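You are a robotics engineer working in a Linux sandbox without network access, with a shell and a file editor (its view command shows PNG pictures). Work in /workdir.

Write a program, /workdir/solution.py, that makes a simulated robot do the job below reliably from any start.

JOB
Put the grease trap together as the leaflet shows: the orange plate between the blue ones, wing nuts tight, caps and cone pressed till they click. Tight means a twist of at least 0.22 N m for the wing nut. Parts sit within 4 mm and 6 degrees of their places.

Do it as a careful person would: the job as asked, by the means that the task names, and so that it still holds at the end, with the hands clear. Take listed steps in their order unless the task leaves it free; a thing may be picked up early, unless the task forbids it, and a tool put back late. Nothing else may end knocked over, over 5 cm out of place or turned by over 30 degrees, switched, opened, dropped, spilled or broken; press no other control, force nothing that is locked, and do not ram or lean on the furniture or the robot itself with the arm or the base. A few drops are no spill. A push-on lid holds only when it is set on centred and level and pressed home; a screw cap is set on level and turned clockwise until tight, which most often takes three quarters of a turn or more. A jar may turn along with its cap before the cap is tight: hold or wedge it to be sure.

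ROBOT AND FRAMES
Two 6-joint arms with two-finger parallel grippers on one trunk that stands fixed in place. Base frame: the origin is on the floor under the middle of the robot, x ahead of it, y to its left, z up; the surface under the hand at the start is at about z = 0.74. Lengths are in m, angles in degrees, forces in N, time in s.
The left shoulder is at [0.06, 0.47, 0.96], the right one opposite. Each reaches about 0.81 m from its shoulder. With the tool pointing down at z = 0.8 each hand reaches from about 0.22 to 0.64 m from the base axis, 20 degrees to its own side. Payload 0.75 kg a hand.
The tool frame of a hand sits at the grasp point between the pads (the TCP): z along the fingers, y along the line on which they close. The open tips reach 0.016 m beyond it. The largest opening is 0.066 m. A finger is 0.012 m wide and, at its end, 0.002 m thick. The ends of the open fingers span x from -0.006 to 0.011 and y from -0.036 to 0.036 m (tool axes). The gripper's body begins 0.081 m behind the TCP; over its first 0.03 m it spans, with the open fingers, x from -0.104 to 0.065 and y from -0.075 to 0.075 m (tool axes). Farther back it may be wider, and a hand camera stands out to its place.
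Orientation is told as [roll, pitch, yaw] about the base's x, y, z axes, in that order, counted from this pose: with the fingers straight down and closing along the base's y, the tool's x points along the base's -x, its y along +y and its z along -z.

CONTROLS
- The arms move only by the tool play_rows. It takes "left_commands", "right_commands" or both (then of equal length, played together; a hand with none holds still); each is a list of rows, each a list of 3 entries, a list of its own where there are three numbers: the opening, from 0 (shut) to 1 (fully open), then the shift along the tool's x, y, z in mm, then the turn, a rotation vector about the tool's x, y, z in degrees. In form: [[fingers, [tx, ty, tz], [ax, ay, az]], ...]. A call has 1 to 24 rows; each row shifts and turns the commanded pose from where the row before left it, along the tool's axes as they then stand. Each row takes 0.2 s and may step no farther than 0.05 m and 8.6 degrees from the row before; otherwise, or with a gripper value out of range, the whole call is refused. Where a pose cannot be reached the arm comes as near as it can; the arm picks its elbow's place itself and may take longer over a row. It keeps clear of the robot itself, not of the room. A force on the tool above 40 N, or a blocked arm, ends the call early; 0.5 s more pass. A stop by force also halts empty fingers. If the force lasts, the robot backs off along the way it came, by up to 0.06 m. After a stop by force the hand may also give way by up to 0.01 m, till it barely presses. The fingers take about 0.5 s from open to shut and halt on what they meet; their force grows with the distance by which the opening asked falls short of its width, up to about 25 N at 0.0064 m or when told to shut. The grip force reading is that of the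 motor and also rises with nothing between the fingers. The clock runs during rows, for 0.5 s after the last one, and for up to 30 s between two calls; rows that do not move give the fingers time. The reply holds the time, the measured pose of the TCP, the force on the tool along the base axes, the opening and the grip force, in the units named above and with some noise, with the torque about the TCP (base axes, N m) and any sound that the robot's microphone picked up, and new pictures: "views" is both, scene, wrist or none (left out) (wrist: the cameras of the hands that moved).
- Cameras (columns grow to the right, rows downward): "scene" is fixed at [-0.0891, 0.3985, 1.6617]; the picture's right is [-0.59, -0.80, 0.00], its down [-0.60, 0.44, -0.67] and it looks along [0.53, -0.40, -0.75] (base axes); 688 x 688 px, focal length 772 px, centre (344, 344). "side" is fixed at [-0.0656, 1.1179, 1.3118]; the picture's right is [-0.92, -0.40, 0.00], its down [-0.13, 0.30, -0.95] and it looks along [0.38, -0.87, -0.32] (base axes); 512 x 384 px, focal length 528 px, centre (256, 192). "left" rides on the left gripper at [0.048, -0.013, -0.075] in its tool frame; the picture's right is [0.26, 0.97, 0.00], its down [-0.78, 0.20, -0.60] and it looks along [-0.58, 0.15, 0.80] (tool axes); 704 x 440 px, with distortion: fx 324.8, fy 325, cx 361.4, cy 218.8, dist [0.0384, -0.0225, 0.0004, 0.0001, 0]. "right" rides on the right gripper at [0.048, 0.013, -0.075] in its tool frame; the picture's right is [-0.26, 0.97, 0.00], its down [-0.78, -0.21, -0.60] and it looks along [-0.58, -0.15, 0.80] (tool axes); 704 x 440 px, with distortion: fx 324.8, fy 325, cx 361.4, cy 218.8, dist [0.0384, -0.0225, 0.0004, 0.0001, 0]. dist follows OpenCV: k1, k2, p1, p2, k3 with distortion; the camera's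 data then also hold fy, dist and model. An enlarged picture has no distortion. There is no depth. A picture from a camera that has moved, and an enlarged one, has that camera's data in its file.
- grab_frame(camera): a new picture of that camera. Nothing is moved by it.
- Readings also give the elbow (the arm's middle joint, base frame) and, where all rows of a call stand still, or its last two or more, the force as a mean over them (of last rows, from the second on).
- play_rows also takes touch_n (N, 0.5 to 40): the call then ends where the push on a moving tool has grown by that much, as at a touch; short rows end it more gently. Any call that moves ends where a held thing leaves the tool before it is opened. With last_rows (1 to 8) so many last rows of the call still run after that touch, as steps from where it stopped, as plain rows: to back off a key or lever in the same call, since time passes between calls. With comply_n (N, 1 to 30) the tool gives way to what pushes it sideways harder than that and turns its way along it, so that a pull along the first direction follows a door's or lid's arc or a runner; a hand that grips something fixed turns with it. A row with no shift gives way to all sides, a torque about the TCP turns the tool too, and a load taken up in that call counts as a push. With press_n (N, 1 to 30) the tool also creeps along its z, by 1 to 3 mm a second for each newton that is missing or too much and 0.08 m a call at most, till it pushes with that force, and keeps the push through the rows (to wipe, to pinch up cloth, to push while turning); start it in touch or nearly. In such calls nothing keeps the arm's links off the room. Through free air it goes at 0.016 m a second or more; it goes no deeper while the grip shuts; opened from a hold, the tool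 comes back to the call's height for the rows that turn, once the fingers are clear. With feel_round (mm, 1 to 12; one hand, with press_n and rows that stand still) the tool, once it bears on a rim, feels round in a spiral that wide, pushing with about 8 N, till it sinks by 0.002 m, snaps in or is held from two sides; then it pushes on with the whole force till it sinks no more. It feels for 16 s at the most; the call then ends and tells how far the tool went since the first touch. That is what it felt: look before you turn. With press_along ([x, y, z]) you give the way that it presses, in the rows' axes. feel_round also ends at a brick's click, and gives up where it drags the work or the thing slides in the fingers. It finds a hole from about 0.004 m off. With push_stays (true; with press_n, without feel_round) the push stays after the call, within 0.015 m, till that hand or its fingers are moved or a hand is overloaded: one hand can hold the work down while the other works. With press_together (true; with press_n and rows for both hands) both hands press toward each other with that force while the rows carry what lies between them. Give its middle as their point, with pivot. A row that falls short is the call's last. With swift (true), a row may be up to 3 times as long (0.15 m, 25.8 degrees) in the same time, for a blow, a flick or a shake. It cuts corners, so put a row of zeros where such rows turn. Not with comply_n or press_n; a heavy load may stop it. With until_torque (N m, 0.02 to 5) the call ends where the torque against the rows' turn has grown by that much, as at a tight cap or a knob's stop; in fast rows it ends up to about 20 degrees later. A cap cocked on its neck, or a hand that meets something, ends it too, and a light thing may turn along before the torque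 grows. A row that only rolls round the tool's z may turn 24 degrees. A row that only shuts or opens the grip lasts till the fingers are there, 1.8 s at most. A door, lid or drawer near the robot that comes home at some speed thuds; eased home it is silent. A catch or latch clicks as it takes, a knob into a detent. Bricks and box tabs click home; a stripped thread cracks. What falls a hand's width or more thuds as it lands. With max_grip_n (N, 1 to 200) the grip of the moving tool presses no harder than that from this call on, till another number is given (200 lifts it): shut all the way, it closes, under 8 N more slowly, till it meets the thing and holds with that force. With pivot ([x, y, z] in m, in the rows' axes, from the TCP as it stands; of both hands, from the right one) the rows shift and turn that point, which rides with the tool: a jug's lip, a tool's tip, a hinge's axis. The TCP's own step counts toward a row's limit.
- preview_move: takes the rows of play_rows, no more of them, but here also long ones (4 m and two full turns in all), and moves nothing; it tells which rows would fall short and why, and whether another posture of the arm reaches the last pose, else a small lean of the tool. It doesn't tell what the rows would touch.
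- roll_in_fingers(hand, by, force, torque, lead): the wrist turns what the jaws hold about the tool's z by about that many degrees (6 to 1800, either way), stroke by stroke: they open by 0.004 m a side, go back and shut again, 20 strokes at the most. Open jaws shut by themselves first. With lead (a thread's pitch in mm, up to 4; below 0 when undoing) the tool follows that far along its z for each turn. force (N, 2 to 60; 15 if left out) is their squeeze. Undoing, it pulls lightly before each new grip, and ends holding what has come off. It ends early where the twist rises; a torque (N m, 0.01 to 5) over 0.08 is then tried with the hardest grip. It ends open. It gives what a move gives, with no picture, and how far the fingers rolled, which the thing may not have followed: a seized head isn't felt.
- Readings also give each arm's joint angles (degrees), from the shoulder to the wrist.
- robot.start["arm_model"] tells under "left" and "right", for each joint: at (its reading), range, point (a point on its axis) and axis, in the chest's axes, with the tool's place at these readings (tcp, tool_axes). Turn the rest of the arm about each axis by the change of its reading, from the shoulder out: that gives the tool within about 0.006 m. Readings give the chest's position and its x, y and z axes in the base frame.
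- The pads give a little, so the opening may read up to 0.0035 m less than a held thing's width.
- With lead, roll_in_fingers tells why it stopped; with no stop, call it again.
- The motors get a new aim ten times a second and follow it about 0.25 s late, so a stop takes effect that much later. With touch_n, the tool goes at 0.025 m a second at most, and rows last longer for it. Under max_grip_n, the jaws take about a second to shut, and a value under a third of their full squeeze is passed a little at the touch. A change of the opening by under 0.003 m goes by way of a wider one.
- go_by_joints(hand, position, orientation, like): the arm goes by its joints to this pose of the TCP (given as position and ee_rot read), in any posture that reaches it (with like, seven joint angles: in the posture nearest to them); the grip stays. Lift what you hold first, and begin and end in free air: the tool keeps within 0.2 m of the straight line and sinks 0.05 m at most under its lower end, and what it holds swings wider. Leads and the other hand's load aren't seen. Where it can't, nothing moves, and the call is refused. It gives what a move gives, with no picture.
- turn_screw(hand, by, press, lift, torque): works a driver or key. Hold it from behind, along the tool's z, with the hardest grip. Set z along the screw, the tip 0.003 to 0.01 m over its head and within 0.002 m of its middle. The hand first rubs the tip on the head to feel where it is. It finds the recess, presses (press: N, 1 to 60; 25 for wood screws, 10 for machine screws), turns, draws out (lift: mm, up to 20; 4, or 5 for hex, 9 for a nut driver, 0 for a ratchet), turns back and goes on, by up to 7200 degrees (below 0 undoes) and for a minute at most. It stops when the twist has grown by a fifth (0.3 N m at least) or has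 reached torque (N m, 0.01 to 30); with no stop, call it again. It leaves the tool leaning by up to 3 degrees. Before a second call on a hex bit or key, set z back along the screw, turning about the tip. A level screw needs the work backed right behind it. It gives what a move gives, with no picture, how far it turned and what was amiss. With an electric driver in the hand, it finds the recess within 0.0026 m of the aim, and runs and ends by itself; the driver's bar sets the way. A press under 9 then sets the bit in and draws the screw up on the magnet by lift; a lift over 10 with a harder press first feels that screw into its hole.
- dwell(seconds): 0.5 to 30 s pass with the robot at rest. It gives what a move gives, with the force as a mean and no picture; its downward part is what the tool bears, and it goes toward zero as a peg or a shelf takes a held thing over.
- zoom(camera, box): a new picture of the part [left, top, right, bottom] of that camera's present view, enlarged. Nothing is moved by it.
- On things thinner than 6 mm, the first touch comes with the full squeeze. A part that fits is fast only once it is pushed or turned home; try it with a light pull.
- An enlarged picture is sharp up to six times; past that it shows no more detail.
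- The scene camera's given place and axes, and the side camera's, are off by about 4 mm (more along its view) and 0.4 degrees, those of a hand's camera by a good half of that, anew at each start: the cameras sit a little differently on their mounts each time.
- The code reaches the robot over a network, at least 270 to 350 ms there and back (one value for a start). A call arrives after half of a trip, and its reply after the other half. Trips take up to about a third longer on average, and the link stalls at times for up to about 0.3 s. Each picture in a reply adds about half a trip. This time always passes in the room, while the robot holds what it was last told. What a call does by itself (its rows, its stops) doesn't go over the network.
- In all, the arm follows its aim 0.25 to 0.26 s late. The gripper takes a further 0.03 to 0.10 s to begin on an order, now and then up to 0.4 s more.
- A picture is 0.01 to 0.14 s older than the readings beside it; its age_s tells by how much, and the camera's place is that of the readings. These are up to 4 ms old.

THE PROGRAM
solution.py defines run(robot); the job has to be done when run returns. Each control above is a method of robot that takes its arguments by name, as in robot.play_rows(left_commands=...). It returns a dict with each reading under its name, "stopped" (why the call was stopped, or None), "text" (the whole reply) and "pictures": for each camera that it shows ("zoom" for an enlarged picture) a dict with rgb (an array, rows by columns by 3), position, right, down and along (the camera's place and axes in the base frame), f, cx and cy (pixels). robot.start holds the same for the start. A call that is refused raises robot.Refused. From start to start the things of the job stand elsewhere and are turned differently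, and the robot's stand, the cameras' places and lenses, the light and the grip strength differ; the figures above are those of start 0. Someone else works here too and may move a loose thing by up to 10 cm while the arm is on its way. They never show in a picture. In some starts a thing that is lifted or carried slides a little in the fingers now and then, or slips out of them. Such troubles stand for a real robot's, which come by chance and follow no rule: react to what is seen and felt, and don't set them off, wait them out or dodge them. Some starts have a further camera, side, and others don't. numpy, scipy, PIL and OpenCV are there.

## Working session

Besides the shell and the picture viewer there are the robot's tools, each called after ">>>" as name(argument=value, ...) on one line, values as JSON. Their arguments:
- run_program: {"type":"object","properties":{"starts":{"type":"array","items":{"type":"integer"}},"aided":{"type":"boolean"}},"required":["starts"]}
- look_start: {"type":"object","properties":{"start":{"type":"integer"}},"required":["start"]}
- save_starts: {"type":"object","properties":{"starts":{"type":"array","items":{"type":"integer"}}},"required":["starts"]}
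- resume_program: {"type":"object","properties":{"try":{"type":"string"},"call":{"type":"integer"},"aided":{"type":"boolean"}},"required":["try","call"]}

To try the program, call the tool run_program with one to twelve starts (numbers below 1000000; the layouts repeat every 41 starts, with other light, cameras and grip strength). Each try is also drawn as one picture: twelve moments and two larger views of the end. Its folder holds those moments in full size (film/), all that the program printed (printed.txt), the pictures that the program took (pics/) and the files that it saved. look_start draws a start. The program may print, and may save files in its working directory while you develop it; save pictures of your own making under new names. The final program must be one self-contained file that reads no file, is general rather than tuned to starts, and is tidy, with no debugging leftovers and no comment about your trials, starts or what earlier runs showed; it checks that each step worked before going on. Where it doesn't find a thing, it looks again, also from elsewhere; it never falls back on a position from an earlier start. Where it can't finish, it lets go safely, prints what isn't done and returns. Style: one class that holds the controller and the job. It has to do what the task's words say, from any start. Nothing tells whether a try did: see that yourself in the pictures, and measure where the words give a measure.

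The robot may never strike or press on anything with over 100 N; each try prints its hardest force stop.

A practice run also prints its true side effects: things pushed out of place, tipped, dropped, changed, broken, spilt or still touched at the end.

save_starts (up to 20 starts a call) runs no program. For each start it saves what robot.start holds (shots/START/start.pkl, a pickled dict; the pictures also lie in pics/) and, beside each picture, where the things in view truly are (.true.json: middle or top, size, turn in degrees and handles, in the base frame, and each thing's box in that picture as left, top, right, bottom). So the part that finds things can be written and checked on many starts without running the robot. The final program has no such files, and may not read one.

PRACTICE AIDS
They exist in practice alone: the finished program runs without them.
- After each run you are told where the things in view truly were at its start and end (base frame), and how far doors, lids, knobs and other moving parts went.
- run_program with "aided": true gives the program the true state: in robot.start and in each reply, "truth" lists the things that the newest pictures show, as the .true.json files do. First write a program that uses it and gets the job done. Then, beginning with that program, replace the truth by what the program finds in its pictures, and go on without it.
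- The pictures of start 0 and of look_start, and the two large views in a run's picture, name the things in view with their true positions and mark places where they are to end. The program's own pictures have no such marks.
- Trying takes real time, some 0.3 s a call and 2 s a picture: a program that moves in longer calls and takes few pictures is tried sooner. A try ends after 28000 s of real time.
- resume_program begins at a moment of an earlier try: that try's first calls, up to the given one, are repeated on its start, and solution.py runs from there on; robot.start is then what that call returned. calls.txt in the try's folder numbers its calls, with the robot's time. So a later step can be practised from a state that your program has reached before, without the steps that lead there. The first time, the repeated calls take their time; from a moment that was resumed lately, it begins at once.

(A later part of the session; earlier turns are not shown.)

```bash
cd /workdir; ls; wc -l src/*.py; cat src/i_find.py
```

```text
dev
pics
runs
shots
solution.py
src
start0
tmp
    20 src/0_head.py
   107 src/a_geometry.py
   107 src/b_arm.py
    86 src/c_mesh.py
    72 src/d_parts.py
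   205 src/e_vision.py
   195 src/e_where.py
   475 src/f_plan.py
   293 src/g_core.py
   132 src/h_look.py
   193 src/i_find.py
   177 src/j_handle.py
   233 src/k_fit.py
   126 src/l_job.py
     2 src/z_run.py
  2423 total
    # ------------------------------------------------------------ finding things

    def viewpoints(self):
        """Names one camera after another, once it is ready to show the bench."""
        for hand in HANDS:
            self.park(hand)
        yield from sorted(self.lenses.keys() - set(HANDS))
        for hand in HANDS[::-1]:
            for pose in LOOKOUTS[hand]:
                self.travel(hand, pose)
                yield hand
            self.park(hand)

    def figures(self, name):
        """A thing's shape with what rides on it, or may ride on it."""
        loads = [{n: body.place for n, body in self.bodies.items() if body.holder == name}]
        if name == "rack" and self.bench is None:
            loads = [dict(zip(np.array(RACKED)[order], RACK_SLOTS)) for order in ([0, 1, 2], [0, 2, 1])]
        for riders in loads:
            shape = joined((shape_of(name), UPRIGHT), *[(shape_of(n), place) for n, place in riders.items()])
            yield Record(shape=shape, riders=riders)

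    def stand(self, name, pose, root):
        """Enters a thing as standing level on the bench near this pose."""
        self.add(name, frame([*pose[:2, 3], BENCH], rz(heading(pose))), root)

    def confirm(self, view, camera, name, figure, guess):
        """Enters a thing near a guess if an enlarged picture bears that out."""
        shape, others = figure.shape, [(shape_of(n), pose) for n, pose in self.layout().items()]
        gain = self.gain(camera + " camera", guess[:3, 3])
        root = np.linalg.cholesky(gain @ self.cov @ gain.T + FIND_ERROR ** 2)
        rough = fit([view], shape, guess, root, others, rounds=2)
        if rough.match < 0.33:
            return False
        close = self.picture(camera, box_round(shape, rough.pose))
        ways = (0, 180) if name in ("tank", "lid") else (0,)
        best = max((fit([close], shape, frame(guess[:3, 3], rz(way) @ guess[:3, :3]), root, others) for way in ways),
                   key=lambda found: found.match)
        if best.match < 0.5 or best.count < 40:
            return False
        self.stand(name, best.pose, FIND_ERROR)
        for rider, place in figure.riders.items():
            self.add(rider, place, SEAT_ERROR, name)
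        self.lost -= {name, *figure.riders}
        for own in (name, *figure.riders):
            self.measure(close, camera, own)
        return True

    def spot(self, view, camera, name):
        """Searches a picture for a lost thing, first round its last place or, for a part, in front of the tank."""
        view = Record(**vars(view) | {"pose": self.pose(camera + " camera"), "blind": view.blind.copy()})
        blot(view, [apply(pose, shape_of(n).points) for n, pose in self.layout().items()], 1)
        areas = [WORK_AREA]
        if self.bench is not None:
            areas.insert(0, self.pose(name)[:2, 3] + [[-0.13], [0.13]])
        elif name in SEATS and "tank" not in self.lost:
            areas.insert(0, np.minimum(WORK_AREA, [self.corners_of("tank")[:, 0].max(), math.inf]))
        for area in areas:
            guesses = [(guess.score, guess.pose, figure) for figure in self.figures(name)
                       for guess in search(view, figure.shape, PERIODS.get(sort_of(name), 0), area, UPRIGHT)]
            for _, pose, figure in sorted(guesses, key=lambda g: -g[0])[:3]:
                if self.confirm(view, camera, name, figure, pose):
                    return True
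        return False

    def landings(self, view, name, area):
        """Poses in which a fallen part may have come to rest: straight under where it fell, or tumbled."""
        shape, last, tank = shape_of(name), self.fallen[name], self.corners_of("tank")[:, :2]
        depth = apply(last, shape.points)[:, 2].min() - BENCH
        poses = [lifted(last, -down) for down in np.linspace(depth, 0, int(abs(depth) / 0.014) + 2)]
        rests = [(UPRIGHT, PERIODS.get(sort_of(name), 0))] + [(rest, 360) for rest in tumbled(name)]
        floors = [(area, 0)]
        if "lid" in self.seated or shape.radius > 0.06:
            floors.append((np.array([tank.min(0), tank.max(0)]), (RIM + LID * ("lid" in self.seated)) / 1000))
        return poses + [guess.pose for within, height in floors for rest, period in rests
                        for guess in search(view, shape, period, within, lifted(rest, height), 2)]

    def hunt(self, camera, name):
        """Searches new pictures for a part that may lie anyhow, first near to where it fell."""
        shape, layout = shape_of(name), self.layout()
        others = [(shape_of(n), pose) for n, pose in layout.items()]

        def fitted(view, guess, rounds):
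            pivot = apply(guess, shape.middle)
            gain = self.gain(camera + " camera", pivot)
            root = np.linalg.cholesky(gain @ self.cov @ gain.T + FALL_ERROR ** 2)
            found = fit([view], shape, guess, root, others, pivot, rounds)
            refuted = any(np.all(np.abs(difference(found.pose, pose)) < [0.012] * 3 + [0.3, 0.3, 4])
                          for pose in self.refuted)
            found.merit = found.match * min(found.count / 100, 3) ** 0.15 * (not refuted)
            return found

        self.fallen.setdefault(name, self.pose(name))
        whole = self.bench + [[0, 0], [0.15, 0]]
        for area in (np.clip(self.fallen[name][:2, 3] + [[-0.15], [0.15]], *whole), whole):
            view = self.picture(camera, corners(*area.T * 1000, (BENCH * 1000, BENCH * 1000 + 130)))
            blot(view, [apply(pose, own.points) for own, pose in others if own.paints[0] == shape.paints[0]], 1)
            tables, best = paint_tables(view, shape.paints[:1]), None
            rough = [fitted(view, guess, 2) for guess in self.landings(view, name, area)]
            for found in rough:
                found.colour = likeness(view, tables, shape, found.pose, others)
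            for guess in sorted(rough, key=lambda found: -found.merit * found.colour)[:4]:
                if guess.match > 0.33 and guess.colour > 0.35:
                    if best is None or distance(best.pose, guess.pose) > shape.radius:
                        close = self.picture(camera, box_round(shape, guess.pose, 0.02))
                    found = fitted(close, guess.pose, 3)
                    found.merit, found.view = found.merit * guess.colour, close
                    best = found if best is None or found.merit > best.merit else best
            if best and best.match > 0.5 and best.merit > 0:
                self.add(name, best.pose, carried(inv(frame(axes=best.pose[:3, :3])), np.zeros(3)) @ FALL_ERROR)
                self.lost.remove(name)
                self.measure(best.view, camera, name)
                self.ground(name)
                return

    def ground(self, name):
        """Tells the filter that a fallen part touches the bench, unless another thing may be holding it up."""
        cloud = apply(self.pose(name), shape_of(name).cloud)
        low = cloud[cloud[:, 2].argmin()]
        drop = np.array([0, 0, BENCH - low[2]])
        if drop[2] > 0 or (drop[2] > -0.025 and gap_to(without(self.layout(), name), cloud + drop, 0.002) > 0):
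            gain, information = self.gain(name, low), np.diag([0, 0, 1, 0, 0, 0]) / 0.0005 ** 2
            prior = gain @ self.cov @ gain.T + SIGHT_ERROR ** 2
            step = np.linalg.solve(np.linalg.inv(prior) + information, information[:, :3] @ drop)
            self.learn(gain, prior, Record(step=step, information=information))

    def examine(self, name):
        """Takes a close look at a fallen part, which tells how it lies or that it isn't there."""
        middle = apply(self.pose(name), shape_of(name).middle)
        hand = min(HANDS, key=lambda hand: np.linalg.norm(middle - SHOULDER[hand]))
        self.clear_for(hand)
        pose = lookout_for(hand, middle)
        while clearance(self.layout(), hand, pose, WIDEST) < 0.02 and pose[2, 3] < 1.05:
            pose = drawn_in(hand, lifted(pose, 0.02), 0.58)
        self.travel(hand, pose)
        self.doubt(name, MISFIT)
        self.ground(name)
        found = self.look(hand, name)[name]
        if found.count > 60 and not found.good:
            self.refuted.append(self.pose(name))
            self.lost.add(name)
            raise Setback(f"that wasn't the {name}")
        self.ground(name)
        if lean_of(self.pose(name)) < 7 and abs(self.pose(name)[2, 3] - BENCH) < 0.003:
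            self.stand(name, self.pose(name), SET_ERROR)

    def find_lost(self):
        """Looks for all that is lost, from one viewpoint after another."""
        sought = sorted(self.lost)
        for camera in self.viewpoints():
            view = self.picture(camera)
            self.take_bearings(view, camera, LANDMARKS)
            for name in THINGS:
                if name in self.lost and name not in self.fallen and not self.bodies[name].holder:
                    self.spot(view, camera, name)
                if name in self.lost and name in SEATS and self.bench is not None:
                    self.hunt(camera, name)
            if not self.lost:
                break
        else:
            raise Setback("these can't be found: " + ", ".join(sorted(self.lost)))
        for name in sought:
            if name in self.fallen:
                self.examine(name)

    def find_bench(self):
        """The bench up to the tank's back; a hand looks on where the scene camera's view ends."""
        for hand in HANDS:
            self.park(hand)
        view = self.picture("scene")
        things = [apply(pose, shape_of(name).points) for name, pose in self.layout().items()]
        feet = np.vstack([points[points[:, 2] < BENCH + 0.003, :2] for points in things])
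        area = np.array([feet.min(0), [self.corners_of("tank", 0)[:, 0].max(), feet[:, 1].max()]])
        bench = area.copy()
        bench[0, 0] = bench_edge(view, things, area, 0, -1)[0]
        for hand, side in SIDE.items():
            edge, ends = bench_edge(view, things, area, 1, side)
            if not ends:
                self.clear_for(hand)
                self.travel(hand, LOOKOUTS[hand][1])
                edge = side * max(side * edge, side * bench_edge(self.picture(hand), things, area, 1, side)[0] - 0.015)
            bench[int(side > 0), 1] = edge
        return bench

    def survey(self):
        """Finds the things and the bench's edges, and allots the nuts to the studs."""
        for hand in HANDS:
            self.picture(hand)
        self.find_lost()
        near = SHOULDER[hand_at(IN_END, self.pose("tank"))]
        if np.subtract(*[np.linalg.norm(self.pose(nut)[:3, 3] - near) for nut in NUTS]) > 0:
            self.bodies["nut in"], self.bodies["nut out"] = self.bodies["nut out"], self.bodies["nut in"]
        self.bench = self.find_bench()
```

```bash
cd /workdir; cat src/l_job.py src/z_run.py
```

```text
    # ------------------------------------------------------------ the job

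    def make_way(self):
        """Takes up one part that is in the tank's way or would end up out of reach, or else hauls the tank."""
        layout = self.layout()
        self.way = self.way or plan_haul(without(layout, *self.seated), self.bench)
        if self.way is None:
            raise Setback("the tank can't be brought within reach")
        loose = [name for name in SEATS if not self.bodies[name].holder]
        blocking = [name for name in loose if gap_to({name: layout[name]}, self.way.swept, 0.016) < 0]
        later = without(layout, *blocking) | {"tank": self.way.way[-1]}
        moving = blocking + [name for name in loose if name not in blocking and not can_fit(later, name)]
        for name, anywhere in (*product(moving, [False]), *product(blocking, [True])):
            plan = plan_staging(layout, name, self.bench, without(later, *moving), [self.way.swept], anywhere)
            if plan:
                return self.take(plan)
        if blocking:
            raise Setback(f"there is no room for the {blocking[0]}")
        way, self.way = self.way, None
        if np.linalg.norm(difference(way.way[0], way.way[-1]) * [1, 1, 0, 0, 0, 0.15]) > 0.015:
            self.haul(way)
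        self.hauled = True

    def take_next(self, name):
        """Takes up the part whose turn it is, to fit it or first to bring it within reach."""
        layout = built_up_to(name, self.layout())
        plan = plan_fitting(layout, name) or plan_staging(layout, name, self.bench, without(layout, name), [])
        if plan is None:
            if name in self.fallen:
                self.mislay(name)
            raise Setback(f"the {name} can't be taken up")
        self.take(plan)

    def deliver(self, plan):
        if plan.name in self.clicked:
            self.leave_seated(plan)
        elif plan.place is None:
            self.set_down(plan)
        else:
            self.insert(plan)
            self.leave_seated(plan)

    def advance(self):
        """Does the next step."""
        name = next(name for name in SEATS if name not in self.seated)
        if self.bench is None:
            self.survey()
        elif self.plan:
            self.deliver(self.plan)
        elif self.lost:
            if self.lost & set(LANDMARKS):
                self.way = None
            if "tank" in self.lost and "lid" not in self.seated:
                self.hauled = False
            self.find_lost()
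        elif not self.hauled:
            self.make_way()
        elif name in self.threaded:
            self.tighten(name)
        else:
            self.take_next(name)

    def mislay(self, name):
        """Notes that a part has left its holder and may lie anywhere, in any way."""
        self.hand_over(name, None)
        self.lost.add(name)
        self.fallen[name], self.refuted = self.pose(name), []
        self.threaded.discard(name)

    def recover(self):
        """After a setback, finds out what the hands still hold and lifts the empty ones clear."""
        plan = self.plan
        for hand in HANDS:
            self.anchor(hand)
        if plan:
            self.call("dwell", seconds=0.5)
            if self.arms[plan.hand].opening < 0.002:
                self.mislay(plan.name)
                self.plan = None
            else:
                self.doubt(plan.name, self.slack_of(plan.name))
                plan.failures += 1
                if plan.failures == 2 or self.lost:
                    plan.goal, plan.place = plan.origin, None
        low = [hand for hand in HANDS if not self.held_by(hand) and self.tool(hand)[2, 3] < 0.93]
        for hand in low:
            self.drive({hand: [self.tool(hand)]}, free=False)
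            self.set_opening(self.arms[hand].opening + 2 * GAP_TO_LEAVE, hand)
        for hand in low:
            self.withdraw(hand, self.tool(hand)[2, 3])

    def work(self):
        """Goes on step by step; gives up where many steps and setbacks bring no further part into its place."""
        shaken, most, patience = False, 0, 2 * PATIENCE
        while most < len(SEATS) and patience > 0:
            try:
                if shaken:
                    self.recover()
                shaken, patience = False, patience - 1
                self.advance()
            except Setback as setback:
                print("Setback:", setback)
                shaken, patience = True, patience - setback.weight
            if len(self.seated) > most:
                most, patience = len(self.seated), PATIENCE

    def stand_clear(self):
        """Puts down what is still held and takes both hands away."""
        for _ in range(3):
            try:
                if len(self.seated) < len(SEATS):
                    self.recover()
                if self.plan:
                    self.plan.goal = self.plan.origin
                    self.set_down(self.plan)
                for hand in HANDS:
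                    self.park(hand)
                return
            except Setback as setback:
                print("Setback:", setback)

    def run(self):
        self.work()
        self.stand_clear()
        undone = [name for name in SEATS if name not in self.seated]
        print("Not done: " + ", ".join(undone) if undone else "The grease trap is put together.")
def run(robot):
    GreaseTrapJob(robot).run()
```

```bash
cd /workdir; cat src/0_head.py src/e_where.py; grep -n "TAKE pipe" runs/045_start93/log.txt | head
```

```text
"""Puts the grease trap together with two soft arms and their cameras."""
import math
import re
from functools import lru_cache
from itertools import islice, product
from types import SimpleNamespace as Record

import cv2
import numpy as np
from scipy.linalg import block_diag
from scipy.spatial import ConvexHull, cKDTree
from scipy.spatial.transform import Rotation

BENCH = 0.74
NOTHING, STEEL, GREY, WHITE, BLACK, YELLOW, BLUE, ORANGE, GREEN, RED, WOOD, PAPER = range(12)
PAINTS = np.array([(125, 125, 127), (125, 125, 123), (120, 120, 125), (230, 230, 226), (38, 38, 38),
                   (215, 175, 35), (50, 100, 190), (215, 100, 35), (60, 120, 75), (230, 55, 45), (140, 105, 65),
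                   (215, 208, 195)], np.float32)


# ---------------------------------------------------------------- searching a picture

WORK_AREA = np.array([[0.18, -0.85], [0.9, 0.75]])
FIND_ERROR = spread([0.007, 0.007, 0.00015], [0.05, 0.05, 6])
THINGS = ("tank", "rack", "lid", "basket", "baffle in", "baffle out", "weir", "cone", "cap", "pipe", "vent",
          "nut in", "nut out")
LANDMARKS = ("tank", "lid", "rack")
UPRIGHT = np.eye(4)
FALL_ERROR = spread([0.007, 0.007, 0.006], 8)
PERIODS = {"tank": 360, "rack": 360, "lid": 180, "basket": 180, "baffle": 180, "weir": 180, "nut": 180}
PLATE_TUMBLES = ((87.5, 0), (65, 0), (40, 0), (18, 0))
TUMBLES = {"baffle": PLATE_TUMBLES, "weir": PLATE_TUMBLES, "basket": ((90, 0), (35, 0), (0, 25)),
           "lid": ((0, 0), (18, 0), (0, 22), (0, 48)), "pipe": ((86.5, 0), (180, 0)), "cone": ((77, 0), (180, 0)),
           "cap": ((90, 0), (180, 0)), "vent": ((90, 0), (180, 0)), "nut": ((0, 90), (0, 139), (0, 180))}
LOOKOUTS = {hand: [frame([x, y * SIDE[hand], 0.99], attitude(azimuth * SIDE[hand], -10))
                   for x, y, azimuth in ((0.33, 0.12, -25), (0.33, 0.42, 0), (0.48, 0.25, -60), (0.33, 0.45, -75),
                                         (0.33, 0.55, 25))] for hand in HANDS}


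def sort_of(name):
    return name.split()[0]


def shape_of(name):
    return SHAPES[sort_of(name)]


def tumbled(name):
    """The ways in which a fallen part may lie on the bench, the one on its side first."""
    rests = [frame(axes=rx(roll) @ ry(pitch)) for pitch, roll in TUMBLES[sort_of(name)]]
    clouds = [apply(rest, shape_of(name).points) for rest in rests]
    return [shifted(rest, -np.r_[(points.min(0) + points.max(0))[:2] / 2, points[:, 2].min()])
            for rest, points in zip(rests, clouds)]


def box_round(shape, pose, margin=0.01):
    return apply(pose, corners(*np.c_[shape.low - margin, shape.high + margin] * 1000))


def lookout_for(hand, point):
    """A pose from which a hand's camera sees a point from close by."""
    azimuth = math.degrees(math.atan2(*(point - SHOULDER[hand])[1::-1]))
    at = np.r_[point[:2], max(point[2] + 0.11, 0.9)] - rz(azimuth) @ [0.06, 0, 0]
    return drawn_in(hand, frame(at, attitude(azimuth)), 0.58)


def watch_post(hand, tank):
    """A pose at a hand's own end of the tank from which its camera sees in under the lid."""
    return frame(tank[:3, 3] + [-0.09, 0.26 * SIDE[hand], 0.18], attitude(-75 * SIDE[hand], 15))


def area_grid(area, step, height=BENCH):
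    spots = np.mgrid[area[0, 0]:area[1, 0]:step, area[0, 1]:area[1, 1]:step].reshape(2, -1).T
    return np.c_[spots, np.full(len(spots), height)]


def sample(view, table, points, layer=None):
    """What a table over the picture's pixels holds at these points; its frame stands for all outside."""
    pixels = project(view, points)
    column, row = (np.clip(pixels[..., k] + 0.5, 0, view.size[k] - 1).astype(np.int32) for k in (0, 1))
    return table[row, column] if layer is None else table[layer, row, column]


def unseen(view):
    mask = np.ones(view.blind.shape, bool)
    mask[2:-2, 2:-2] = view.blind[2:-2, 2:-2] > 0
    return mask


def paint_tables(view, paints):
    """How well each pixel suits each of these paints, judged against the colour of the bench."""
    colour = colours(view.smooth)
    spots = area_grid(np.array([[0.3, -0.55], [0.7, 0.55]]), 0.01)
    bench = sample(view, colour, spots)[~sample(view, unseen(view), spots)]
    bench = bench[np.linalg.norm(bench[:, 1:], axis=1) < 0.25]
    colour = colour - (np.median(bench, 0) if len(bench) > 20 else colours(PAINTS[NOTHING]))
    tables = np.zeros((len(PAINTS), *view.blind.shape), np.float32)
    for paint in paints:
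        light, *tint = colours(PAINTS[paint]) - colours(PAINTS[NOTHING])
        depth = np.linalg.norm(tint)
        share = np.clip(colour[..., 1:] @ tint / (depth ** 2 + 1e-6), 0.55, 1.5)[..., None]
        table = np.exp(-np.sum((colour[..., 1:] - share * tint) ** 2, -1) / (0.09 + 0.15 * depth) ** 2)
        if depth < 0.2 and abs(light) > 0.3:
            table *= np.clip(colour[..., 0] / (0.35 * light) * 0.8 + 0.2, 0, 1)
        tables[paint] = np.where(unseen(view), 0.4, table)
    return tables


def likeness(view, tables, shape, pose, others):
    """How well the picture's colours suit a shape where the other things leave it in sight."""
    points = shape.cloud[::len(shape.cloud) // 150 + 1]
    pixels = project(view, apply(pose, shape.middle + 0.9 * (points - shape.middle)))
    pixels = pixels[((pixels > 0) & (pixels < view.size - 1)).all(1)]
    hit = cast(view, [(shape, pose), *others], pixels)
    column, row = pixels[hit.body == 0].astype(int).T
    return tables[hit.paint[hit.body == 0], row, column].sum() / (len(row) + 10)


def edge_tables(view, tolerance):
    """For eight directions, how much of an edge runs across each within so many pixels of each pixel."""
    colour = colours(view.smooth).astype(np.float32)
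    gx, gy = (cv2.Sobel(colour, cv2.CV_32F, *order, scale=0.25) for order in ((1, 0), (0, 1)))
    straight, slanted = np.sum(gx * gx - gy * gy, -1), np.sum(2 * gx * gy, -1)
    power = np.hypot(straight, slanted)
    steepness, angle = np.sqrt(power), np.arctan2(slanted, straight)
    ridge = steepness > 0.75 * cv2.dilate(steepness, np.ones((3, 3)))
    strength = ridge * power / (power + 0.06 ** 2)
    disc = cv2.getStructuringElement(cv2.MORPH_ELLIPSE, (2 * tolerance + 1,) * 2)
    tables = np.array([cv2.GaussianBlur(cv2.dilate(strength * np.maximum(np.cos(angle - k * np.pi / 4), 0) ** 2, disc),
                                        (0, 0), 0.4 * tolerance) for k in range(8)])
    return np.where(unseen(view), 0.2, tables - 0.35 * np.roll(tables, 4, 0)).astype(np.float32)


def template(shape, pose, eye, edges=70, patches=24):
    """Edge points with their directions and surface points with their paints, as seen from an eye on the x axis."""
    middle = apply(pose, shape.middle)
    along = (middle - eye) / np.linalg.norm(middle - eye)
    view = Record(pose=frame(eye, np.c_[[0, 1, 0], np.cross(along, [0, 1, 0]), along]), centre=np.full(2, 150.0),
                  f=min(np.linalg.norm(middle - eye) * 230 / np.linalg.norm(shape.high - shape.low), 3000),
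                  size=np.full(2, 300), blind=np.zeros((300, 300), np.uint8))
    line = contour(view, shape, pose, count=150)
    pick = np.linspace(0, len(line.at) - 1, edges).astype(int)
    tangent = np.diff(apply(pose, shape.points)[line.ends[pick]], axis=1)[:, 0]
    pixels = np.random.default_rng(0).uniform(30, 270, (400, 2))
    hit = cast(view, [(shape, pose)], pixels)
    rarity = 1 / np.sqrt(np.bincount(hit.paint)[hit.paint])
    chosen = np.argsort(-(hit.body == 0).astype(float) * rarity * np.linspace(1, 0, len(pixels)))[:patches]
    chosen = chosen[hit.body[chosen] == 0]
    rays = np.c_[(pixels[chosen] - view.centre) / view.f, np.ones(len(chosen))]
    return Record(at=line.at[pick], tangent=tangent / np.linalg.norm(tangent, axis=1, keepdims=True),
                  patches=apply(view.pose, rays * hit.depth[chosen, None]), paints=hit.paint[chosen])


def search(view, shape, period, area, rest, count=3):
    """The likeliest poses of a shape that lies on the bench as `rest` says and repeats every `period` degrees."""
    radius = np.linalg.norm(apply(rest, shape.points)[:, :2], axis=1).max()
    step = float(np.clip(0.09 * radius, 0.003, 0.011))
    spots = area_grid(area, step)
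    spots = spots[~sample(view, unseen(view), spots + apply(rest, shape.middle) * [0, 0, 1])]
    if not len(spots):
        return []
    toward = view.pose[:3, 3] - spots
    span = np.hypot(toward[:, 0], toward[:, 1])
    depth = np.median(toward @ -view.pose[:3, 2])
    paints = paint_tables(view, np.unique(shape.paints))
    edges = edge_tables(view, max(int(0.75 * step * view.f / depth), 1))
    facing = (toward[:, 0] + 1j * toward[:, 1]) / span

    def placed(points, which):
        flat = facing[which, None] * (points[:, 0] + 1j * points[:, 1])
        return spots[which, None] + np.stack([flat.real, flat.imag, np.broadcast_to(points[:, 2], flat.shape)], -1)

    def colour_score(pattern, which, every):
        return sample(view, paints, placed(pattern.patches[::every], which), pattern.paints[::every]).mean(1)

    def edge_score(pattern, which, every):
        at = placed(pattern.at[::every], which)
        run = project(view, placed((pattern.at + 0.002 * pattern.tangent)[::every], which)) - project(view, at)
        direction = np.rint(np.arctan2(run[..., 0], -run[..., 1]) * 8 / np.pi).astype(int) % 8
        return sample(view, edges, at, direction).mean(1)

    found = []
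    slope = np.arctan2(toward[:, 2], span)
    bands = (slope - slope.min()) // 0.45
    for band in np.unique(bands):
        within = np.flatnonzero(bands == band)
        eye = np.array([np.median(span[within]), 0, toward[0, 2]])
        for turn in np.linspace(0, period, max(int(math.radians(period) * radius / step / 1.5), 1), endpoint=False):
            pattern = template(shape, frame(axes=rz(turn)) @ rest, eye)
            which = within[colour_score(pattern, within, 5) > 0.3]
            which = which[np.argsort(-edge_score(pattern, which, 6))[:40 + len(which) // 12]]
            score = colour_score(pattern, which, 1) * edge_score(pattern, which, 1)
            found += [(score[k], which[k], turn) for k in np.argsort(-score)[:60] if score[k] > 0.15]
    best = []
    for score, k, turn in sorted(found, reverse=True):
        pose = frame(spots[k], rz(np.degrees(np.angle(facing[k])) + turn)) @ rest
        if len(best) < count and all(distance(pose, other.pose) > 0.6 * radius for other in best):
            best.append(Record(pose=pose, score=score))
    return best


def bench_edge(view, things, area, axis, sense):
    """How far the bench is seen to go on beyond one side of an area on it, and whether it is seen to end there."""
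    blot(view, things, 3)
    colour, hidden = colours(view.smooth), unseen(view)
    line = np.full((80, 3), BENCH)
    line[:, 1 - axis] = np.linspace(*area[:, 1 - axis], len(line))
    half = 0.004 * np.eye(3)[axis]
    for edge in area[int(sense > 0), axis] + sense * np.arange(0, 0.3, 0.003):
        line[:, axis] = edge
        shown = ~(sample(view, hidden, line - half) | sample(view, hidden, line + half))
        change = sample(view, colour, line[shown] + half) - sample(view, colour, line[shown] - half)
        if shown.sum() < 12 or np.linalg.norm(np.median(change, 0)) > 0.08:
            break
    return edge, shown.sum() >= 12
498:[345 t652 r1031] TAKE pipe left tilt 28 cost 5.0
515:[356 t676 r1058] TAKE pipe left tilt 20 cost 5.1
574:[394 t745 r1179] TAKE pipe right tilt 45 cost 5.4
811:[576 t1102 r1768] TAKE pipe left tilt 4 cost 1.5
903:[648 t1245 r2032] TAKE pipe left tilt 45 cost 3.6
931:[673 t1303 r2117] TAKE pipe left tilt 28 cost 5.9
```

```bash
cd /workdir; cat src/h_look.py src/j_handle.py; cat runs/045_start93/printed.txt | cut -c1-200 | head -60
```

```text
    # ------------------------------------------------------------ looking

    def robot_pieces(self, hand):
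        arm, tool = self.arms[hand], self.tool(hand)
        return ([apply(tool, piece) for piece in finger_pieces(arm.opening) + body_pieces(hand)]
                + link_pieces(chain(hand, joints_for(hand, tool))))

    def lens(self, camera):
        """A camera's whole view as it now stands, with the robot blotted out."""
        view = Record(**vars(self.lenses[camera]))
        view.blind = np.zeros_like(view.blind)
        return self.place_view(view, camera)

    def place_view(self, view, camera):
        view.pose = self.pose(camera + " camera")
        for hand in HANDS:
            if hand == camera:
                blot(view, self.robot_pieces(hand)[:6], 4 if self.arms[hand].mount_known else 16)
            else:
                blot(view, self.robot_pieces(hand), int(0.006 * view.f / distance(view.pose, self.tool(hand))) + 2)
        return view

    def picture(self, camera, points=None):
        """A new picture from a camera, enlarged round the points if there are any."""
        lens = self.lenses[camera]
        low, high = np.zeros(2), lens.size
        if points is not None:
            pixels = project(self.lens(camera), points)
            half = np.minimum(max(np.max(np.ptp(pixels, axis=0) / lens.size) / 2, 1 / 12), 0.5) * lens.size
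            middle = np.clip((pixels.min(0) + pixels.max(0)) / 2, half, lens.size - half)
            low, high = middle - half, middle + half
        reply = self.call("zoom", camera=camera, box=[int(v) for v in (*low, *high)])
        view = view_of(reply["pictures"]["zoom"])
        if camera in HANDS:
            self.note_pose(camera, view.pose @ inv(self.arms[camera].mount))
            if not self.arms[camera].mount_known and self.arms[camera].opening > WIDEST - 0.001:
                self.arms[camera].mount_known = self.measure(view, camera, camera).good
        return self.place_view(view, camera)

    def measure(self, view, camera, name, *doubts):
        """Fits a thing, or the camera's own open fingers, in a picture, and learns from a good fit.

        `doubts` are ever wider ways in which the filter may be wrong; each is drawn on only if the fit is poor without.
        """
        shape, pose = OPEN_FINGERS if name in HANDS else shape_of(name), self.pose(name)
        pivot = apply(pose, PAD if name in HANDS else shape.middle)
        view.pose = self.pose(camera + " camera")
        gain = self.gain(name, pivot) - self.gain(camera + " camera", pivot)
        others = [] if name in HANDS else [(shape_of(n), p) for n, p in without(self.layout(), name).items()]
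        tries = []
        for root, least in zip([np.zeros_like(gain.T), *doubts], (0.45, 0.45, 0.6)):
            prior = gain @ (self.cov + root @ root.T) @ gain.T + SIGHT_ERROR ** 2
            found = fit([view], shape, pose, np.linalg.cholesky(prior), others, pivot)
            found.surprise = found.step @ np.linalg.solve(prior, found.step)
            found.good = found.count >= 30 and found.match > least and found.surprise < 36
            tries.append((found.good, found.match - 0.08 * len(tries), found, prior, root))
            if found.count < 30 or (found.good and found.match > 0.62):
                break
        _, _, found, prior, root = max(tries, key=lambda one: one[:2])
        if found.good:
            self.cov += root @ root.T
            self.learn(gain, prior, found)
        return found

    def leeway(self, rows, root):
        """A root of covariance over all the filter's unknowns, from one over these."""
        return np.eye(len(self.state))[:, rows] @ root

    def edge_count(self, view, name):
        """How many points of a thing's edges a picture is expected to show."""
        others = [(shape_of(n), pose) for n, pose in without(self.layout(), name).items()]
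        return len(contour(view, shape_of(name), self.pose(name), others).at)

    def take_bearings(self, view, camera, marks):
        """Measures those of the marks that are well in view, the plainest first; they tell where the camera is.

        If the plainest doesn't fit in a hand's picture, either it has moved or the hand is off.
        """
        counts = {name: self.edge_count(view, name) for name in marks
                  if name in self.layout() and self.bodies[name].holder not in HANDS}
        fits = {}
        for name in sorted(counts, key=counts.get, reverse=True):
            doubts = ()
            if camera in HANDS and not fits and counts[name] > 200:
                root = np.c_[self.leeway(self.bodies[self.bodies[name].holder or name].rows, 3 * NUDGE),
                             self.leeway(self.arms[camera].rows, ARM_ERROR / 2)]
                doubts = root / 4, root
            if counts[name] > 100:
                fits[name] = self.measure(view, camera, name, *doubts)
        return fits

    def look(self, camera, *names, points=None, marks=LANDMARKS):
        """Measures these things in a new picture, after the marks."""
        view = self.picture(camera, points)
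        fits = self.take_bearings(view, camera, [name for name in marks if name not in names])
        for name in names:
            slack = self.slack_of(name)
            doubts = () if slack is None else [self.leeway(self.bodies[name].rows, slack)]
            fits[name] = self.measure(view, camera, name, *doubts)
        return fits

    def slack_of(self, name):
        """How a thing may have moved unnoticed: slid in the fingers, or been nudged."""
        body = self.bodies[name]
        if body.holder in HANDS:
            return carried(inv(body.place) @ frame(PAD), np.zeros(3)) @ SLIDE
        if name in self.threaded:
            return HUB_SLIP
        return None if name in self.seated else MISFIT if body.holder else NUDGE

    def check(self, camera, name):
        """Measures a loose thing and those round it; one that is not in its place counts as lost."""
        layout = self.layout()
        near = [n for n in without(layout, name, *LANDMARKS)
                if not self.bodies[n].holder and distance(layout[n], layout[name]) < 0.14]
        fits = self.look(camera, name, *near)
        holder = self.bodies[name].holder
        stand = [found.good for n, found in fits.items() if n != name and holder in (n, self.bodies[n].holder)]
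        if fits[name].good:
            self.lost |= {n for n in near if fits[n].count > 60 and fits[n].match < 0.25}
        elif holder and (any(stand) or not stand):
            self.mislay(name)
        else:
            self.lost.add(holder or name)
        if self.lost:
            raise Setback("not where it was: " + ", ".join(sorted(self.lost)))

    def corners_of(self, name, margin=0.01):
        return box_round(shape_of(name), self.pose(name), margin)

    def top_of(self, name):
        return apply(self.pose(name), shape_of(name).points)[:, 2].max()
    # ------------------------------------------------------------ handling parts

    def park(self, hand):
        """Takes an empty hand out of the way and out of the scene camera's view of the bench."""
        arm = self.arms[hand]
        if not arm.parked:
            arm.grip = 1.0
            self.travel(hand, out_of_view(hand, self.lenses["scene"]))
            arm.parked = True

    def calibrate(self, hand):
        """Learns a hand's errors by a look at the things from a safe height, from more places if one tells little."""
        for lookout in LOOKOUTS[hand]:
            self.travel(hand, lookout)
            fits = self.look(hand, marks=THINGS).values()
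            if sum(found.count for found in fits if found.good and found.match > 0.6) > 400:
                break
        self.arms[hand].calibrated = True

    def clear_for(self, hand):
        """Gets a hand ready for work, with the other one parked."""
        self.park(OTHER[hand])
        if not self.arms[hand].calibrated:
            self.calibrate(hand)

    def take(self, plan):
        """Goes for a part; a grip in which the hand runs into something is less favoured from then on."""
        try:
            self.pick_up(plan)
        except Bump:
            plan.family.cost += 1.5
            raise

    def pick_up(self, plan):
        """Picks a part up in the planned grip, unless it turns out to have fallen into its seat."""
        name, hand, part = plan.name, plan.hand, kind_of(plan.name)
        self.clear_for(hand)
        expected = self.pose(name)
        clear = self.top_of(name) - apply(expected @ plan.grip, TIPS)[:, 2].min() + 0.007
        self.arms[hand].grip = 1.0
        self.travel(hand, drawn_in(hand, lifted(expected @ plan.grip, clear + 0.028), REACH))
        self.check(hand, name)
        if self.fallen.pop(name, None) is not None and plan.place is not None and not part.clicks and self.sits(name):
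            return self.note_seated(name)
        goal, others = self.pose(name) @ plan.grip, without(self.layout(), name)
        if clearance(others, hand, lifted(goal, 0.002), wide_for(plan.family.span)) < -0.002:
            raise Setback(f"there is no room for the fingers round the {name}")
        self.arms[hand].grip = wide_for(plan.family.span) / WIDEST
        self.settle(hand, lifted(goal, clear), 0.002)
        self.settle(hand, goal, 0.0012)
        if plan.family.shallow:
            self.lower(hand, goal, 0.0055, 0.0015)
        self.set_opening(0, hand)
        if not plan.family.width - 0.005 < self.arms[hand].opening < plan.family.span + 0.004:
            plan.family.cost += 1.0
            raise Setback(f"the fingers missed the {name}")
        stand = self.bodies[name].holder
        self.hand_over(name, hand)
        self.plan = plan
        if stand:
            self.doubt(stand, JOLT)
        self.bodies[name].place = squared_up(self.bodies[name].place, plan.grip)
        self.doubt(name, carried(inv(self.bodies[name].place) @ frame(PAD), np.zeros(3)) @ GRIP_ERROR)
        rise, cloud = part.rise, apply(self.pose(name), shape_of(name).cloud)
        while rise < part.entry and gap_to(others, cloud + [0, 0, rise], 0.004) < 0:
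            rise += 0.01
        self.glide(hand, lifted(self.tool(hand), rise), 0.012, rest=2)
        self.look(hand, name)

    def lower(self, hand, goal, depth, step=0.003):
        """Lowers a hand along the upright through a pose, to that depth under it at most, till it bears.

        Returns how high over the pose it came to rest.
        """
        height = aim = self.tool(hand)[2, 3] - goal[2, 3]
        while aim > -depth:
            before, aim = height, max(aim - step, -depth)
            self.drive({hand: [lifted(goal, aim)]}, free=False)
            height = self.tool(hand)[2, 3] - goal[2, 3]
            if height > aim + 0.008 or (before - height < 0.5 * step and self.arms[hand].load[2] > 6.5):
                break
        return height

    def press(self, hand, force):
        """Presses straight down, feeling round for the way in."""
        arm = self.arms[hand]
        below = chain(hand, self.readings_for(hand, lifted(self.tool(hand), -0.02))).tool
        way = (inv(arm.read) @ below)[:3, 3]
        self.call("play_rows", **{hand + "_commands": [[arm.grip, [0, 0, 0], [0, 0, 0]]] * 4}, press_n=force,
                  feel_round=4, press_along=(way / np.linalg.norm(way)).tolist())
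        arm.adrift = True

    def withdraw(self, hand, top):
        """Lifts open fingers straight up till they are clear of that height."""
        tool = self.tool(hand)
        clear = max(top - apply(tool, TIPS)[:, 2].min() + 0.008, 0.002)
        while clear < 0.06 and clearance(self.layout(), hand, lifted(tool, clear), WIDEST) < 0:
            clear += 0.004
        self.glide(hand, lifted(tool, clear), 0.008)
        self.arms[hand].grip = 1.0
        self.glide(hand, drawn_in(hand, lifted(tool, clear + 0.025), REACH), rest=2)

    def let_go(self, plan):
        """Eases off, to a light push where the part has clicked in, opens the fingers and lifts them clear."""
        name, hand = plan.name, plan.hand
        if not self.arms[hand].adrift:
            push = [0, 0, -PUSHES[0]] if name in self.clicked else None
            self.drive({hand: [self.tool(hand)]}, free=False, push=push)
        self.hand_over(name, None)
        self.plan = None
        self.set_opening(plan.family.span + 2 * GAP_TO_LEAVE, hand)
        self.anchor(hand)
        self.withdraw(hand, self.top_of(name))

    def set_down(self, plan):
        """Puts the held part on the planned spot; one that isn't stood on the bench is then looked for anew."""
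        name, hand = plan.name, plan.hand
        self.park(OTHER[hand])
        self.travel(hand, lifted(plan.goal @ inv(self.bodies[name].place), kind_of(name).rise))
        self.look(hand, name)
        goal = plan.goal @ inv(self.bodies[name].place)
        self.settle(hand, lifted(goal, kind_of(name).rise - 0.008), 0.002, self.bodies[name].place[:3, 3])
        self.glide(hand, lifted(goal, 0.004))
        self.lower(hand, goal, 0.009)
        self.let_go(plan)
        if lean_of(plan.goal) < 3 and plan.goal[2, 3] < BENCH + 0.003:
            self.stand(name, self.pose(name), SET_ERROR)
            self.look(hand, name)
        else:
            self.mislay(name)

    def pull(self, holds, start, goal):
        """Takes the pinched tank a step on; a nearly stretched arm goes slowly and may need fresh starts."""
        for _ in range(6):
            stretched = max(np.linalg.norm(wrist_of(hand, self.tool(hand))) for hand in HANDS) > 0.575
            shares = eased(10) if stretched else np.arange(1, 5) / 4
            try:
                self.drive({hand: [blend(start, goal, s) @ holds[hand] for s in shares] for hand in HANDS}, free=False)
                return
            except Setback:
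                if min(arm.opening for arm in self.arms.values()) < WALL / 2:
                    raise
                for hand in HANDS:
                    self.anchor(hand)
            finally:
                start = level_pose(*zip(*[(self.tool(hand)[:3, 3], holds[hand][:3, 3]) for hand in HANDS]))
                self.stand("tank", start, spread([0.004, 0.004, 0.00015], [0.05, 0.05, 2]))
        raise Setback("the tank doesn't follow")

    def haul(self, plan):
        """Draws the tank along its way with both hands, its near edge lifted so that it can't tip."""
        for hand in HANDS:
            if not self.arms[hand].calibrated:
                self.clear_for(hand)
        for hand, hold in plan.holds.items():
            self.arms[hand].grip = 1.0
            self.travel(hand, drawn_in(hand, lifted(self.pose("tank") @ hold, 0.05), REACH))
            self.check(hand, "tank")
            self.arms[hand].grip = wide_for(WALL) / WIDEST
            self.settle(hand, lifted(self.pose("tank") @ hold, 0.022), 0.002)
            self.settle(hand, self.pose("tank") @ hold, 0.0012)
        self.set_opening(0, *HANDS)
        self.lost.add("tank")
        here, holds = self.pose("tank"), {hand: inv(self.pose("tank")) @ self.tool(hand) for hand in HANDS}
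        lag, most = np.zeros(6), np.repeat([0.03, 0.15], 3)
        for goal in [here, *plan.way[1:], *plan.way[-1:] * 2]:
            before, here = here, lifted(twist(lag, goal[:3, 3]) @ goal, 0.014)
            self.pull(holds, before, here)
            lag = np.clip(lag + 0.6 * difference(goal, self.pose("tank")), -most, most)
        self.pull(holds, here, self.pose("tank"))
        self.drive({hand: [self.tool(hand)] for hand in HANDS}, free=False)
        self.set_opening(wide_for(WALL), *HANDS)
        self.lost.remove("tank")
        for hand in HANDS:
            self.glide(hand, lifted(self.tool(hand), 0.045), 0.008)
            self.set_opening(WIDEST, hand)
            self.check(hand, "tank")
Setback: the fingers missed the pipe
Setback: not where it was: pipe
Setback: not where it was: pipe
Setback: that wasn't the pipe
Setback: that wasn't the pipe
Setback: that wasn't the pipe
Setback: the nut in has slid in the fingers
Setback: the nut in has slid in the fingers
The grease trap is put together.
```

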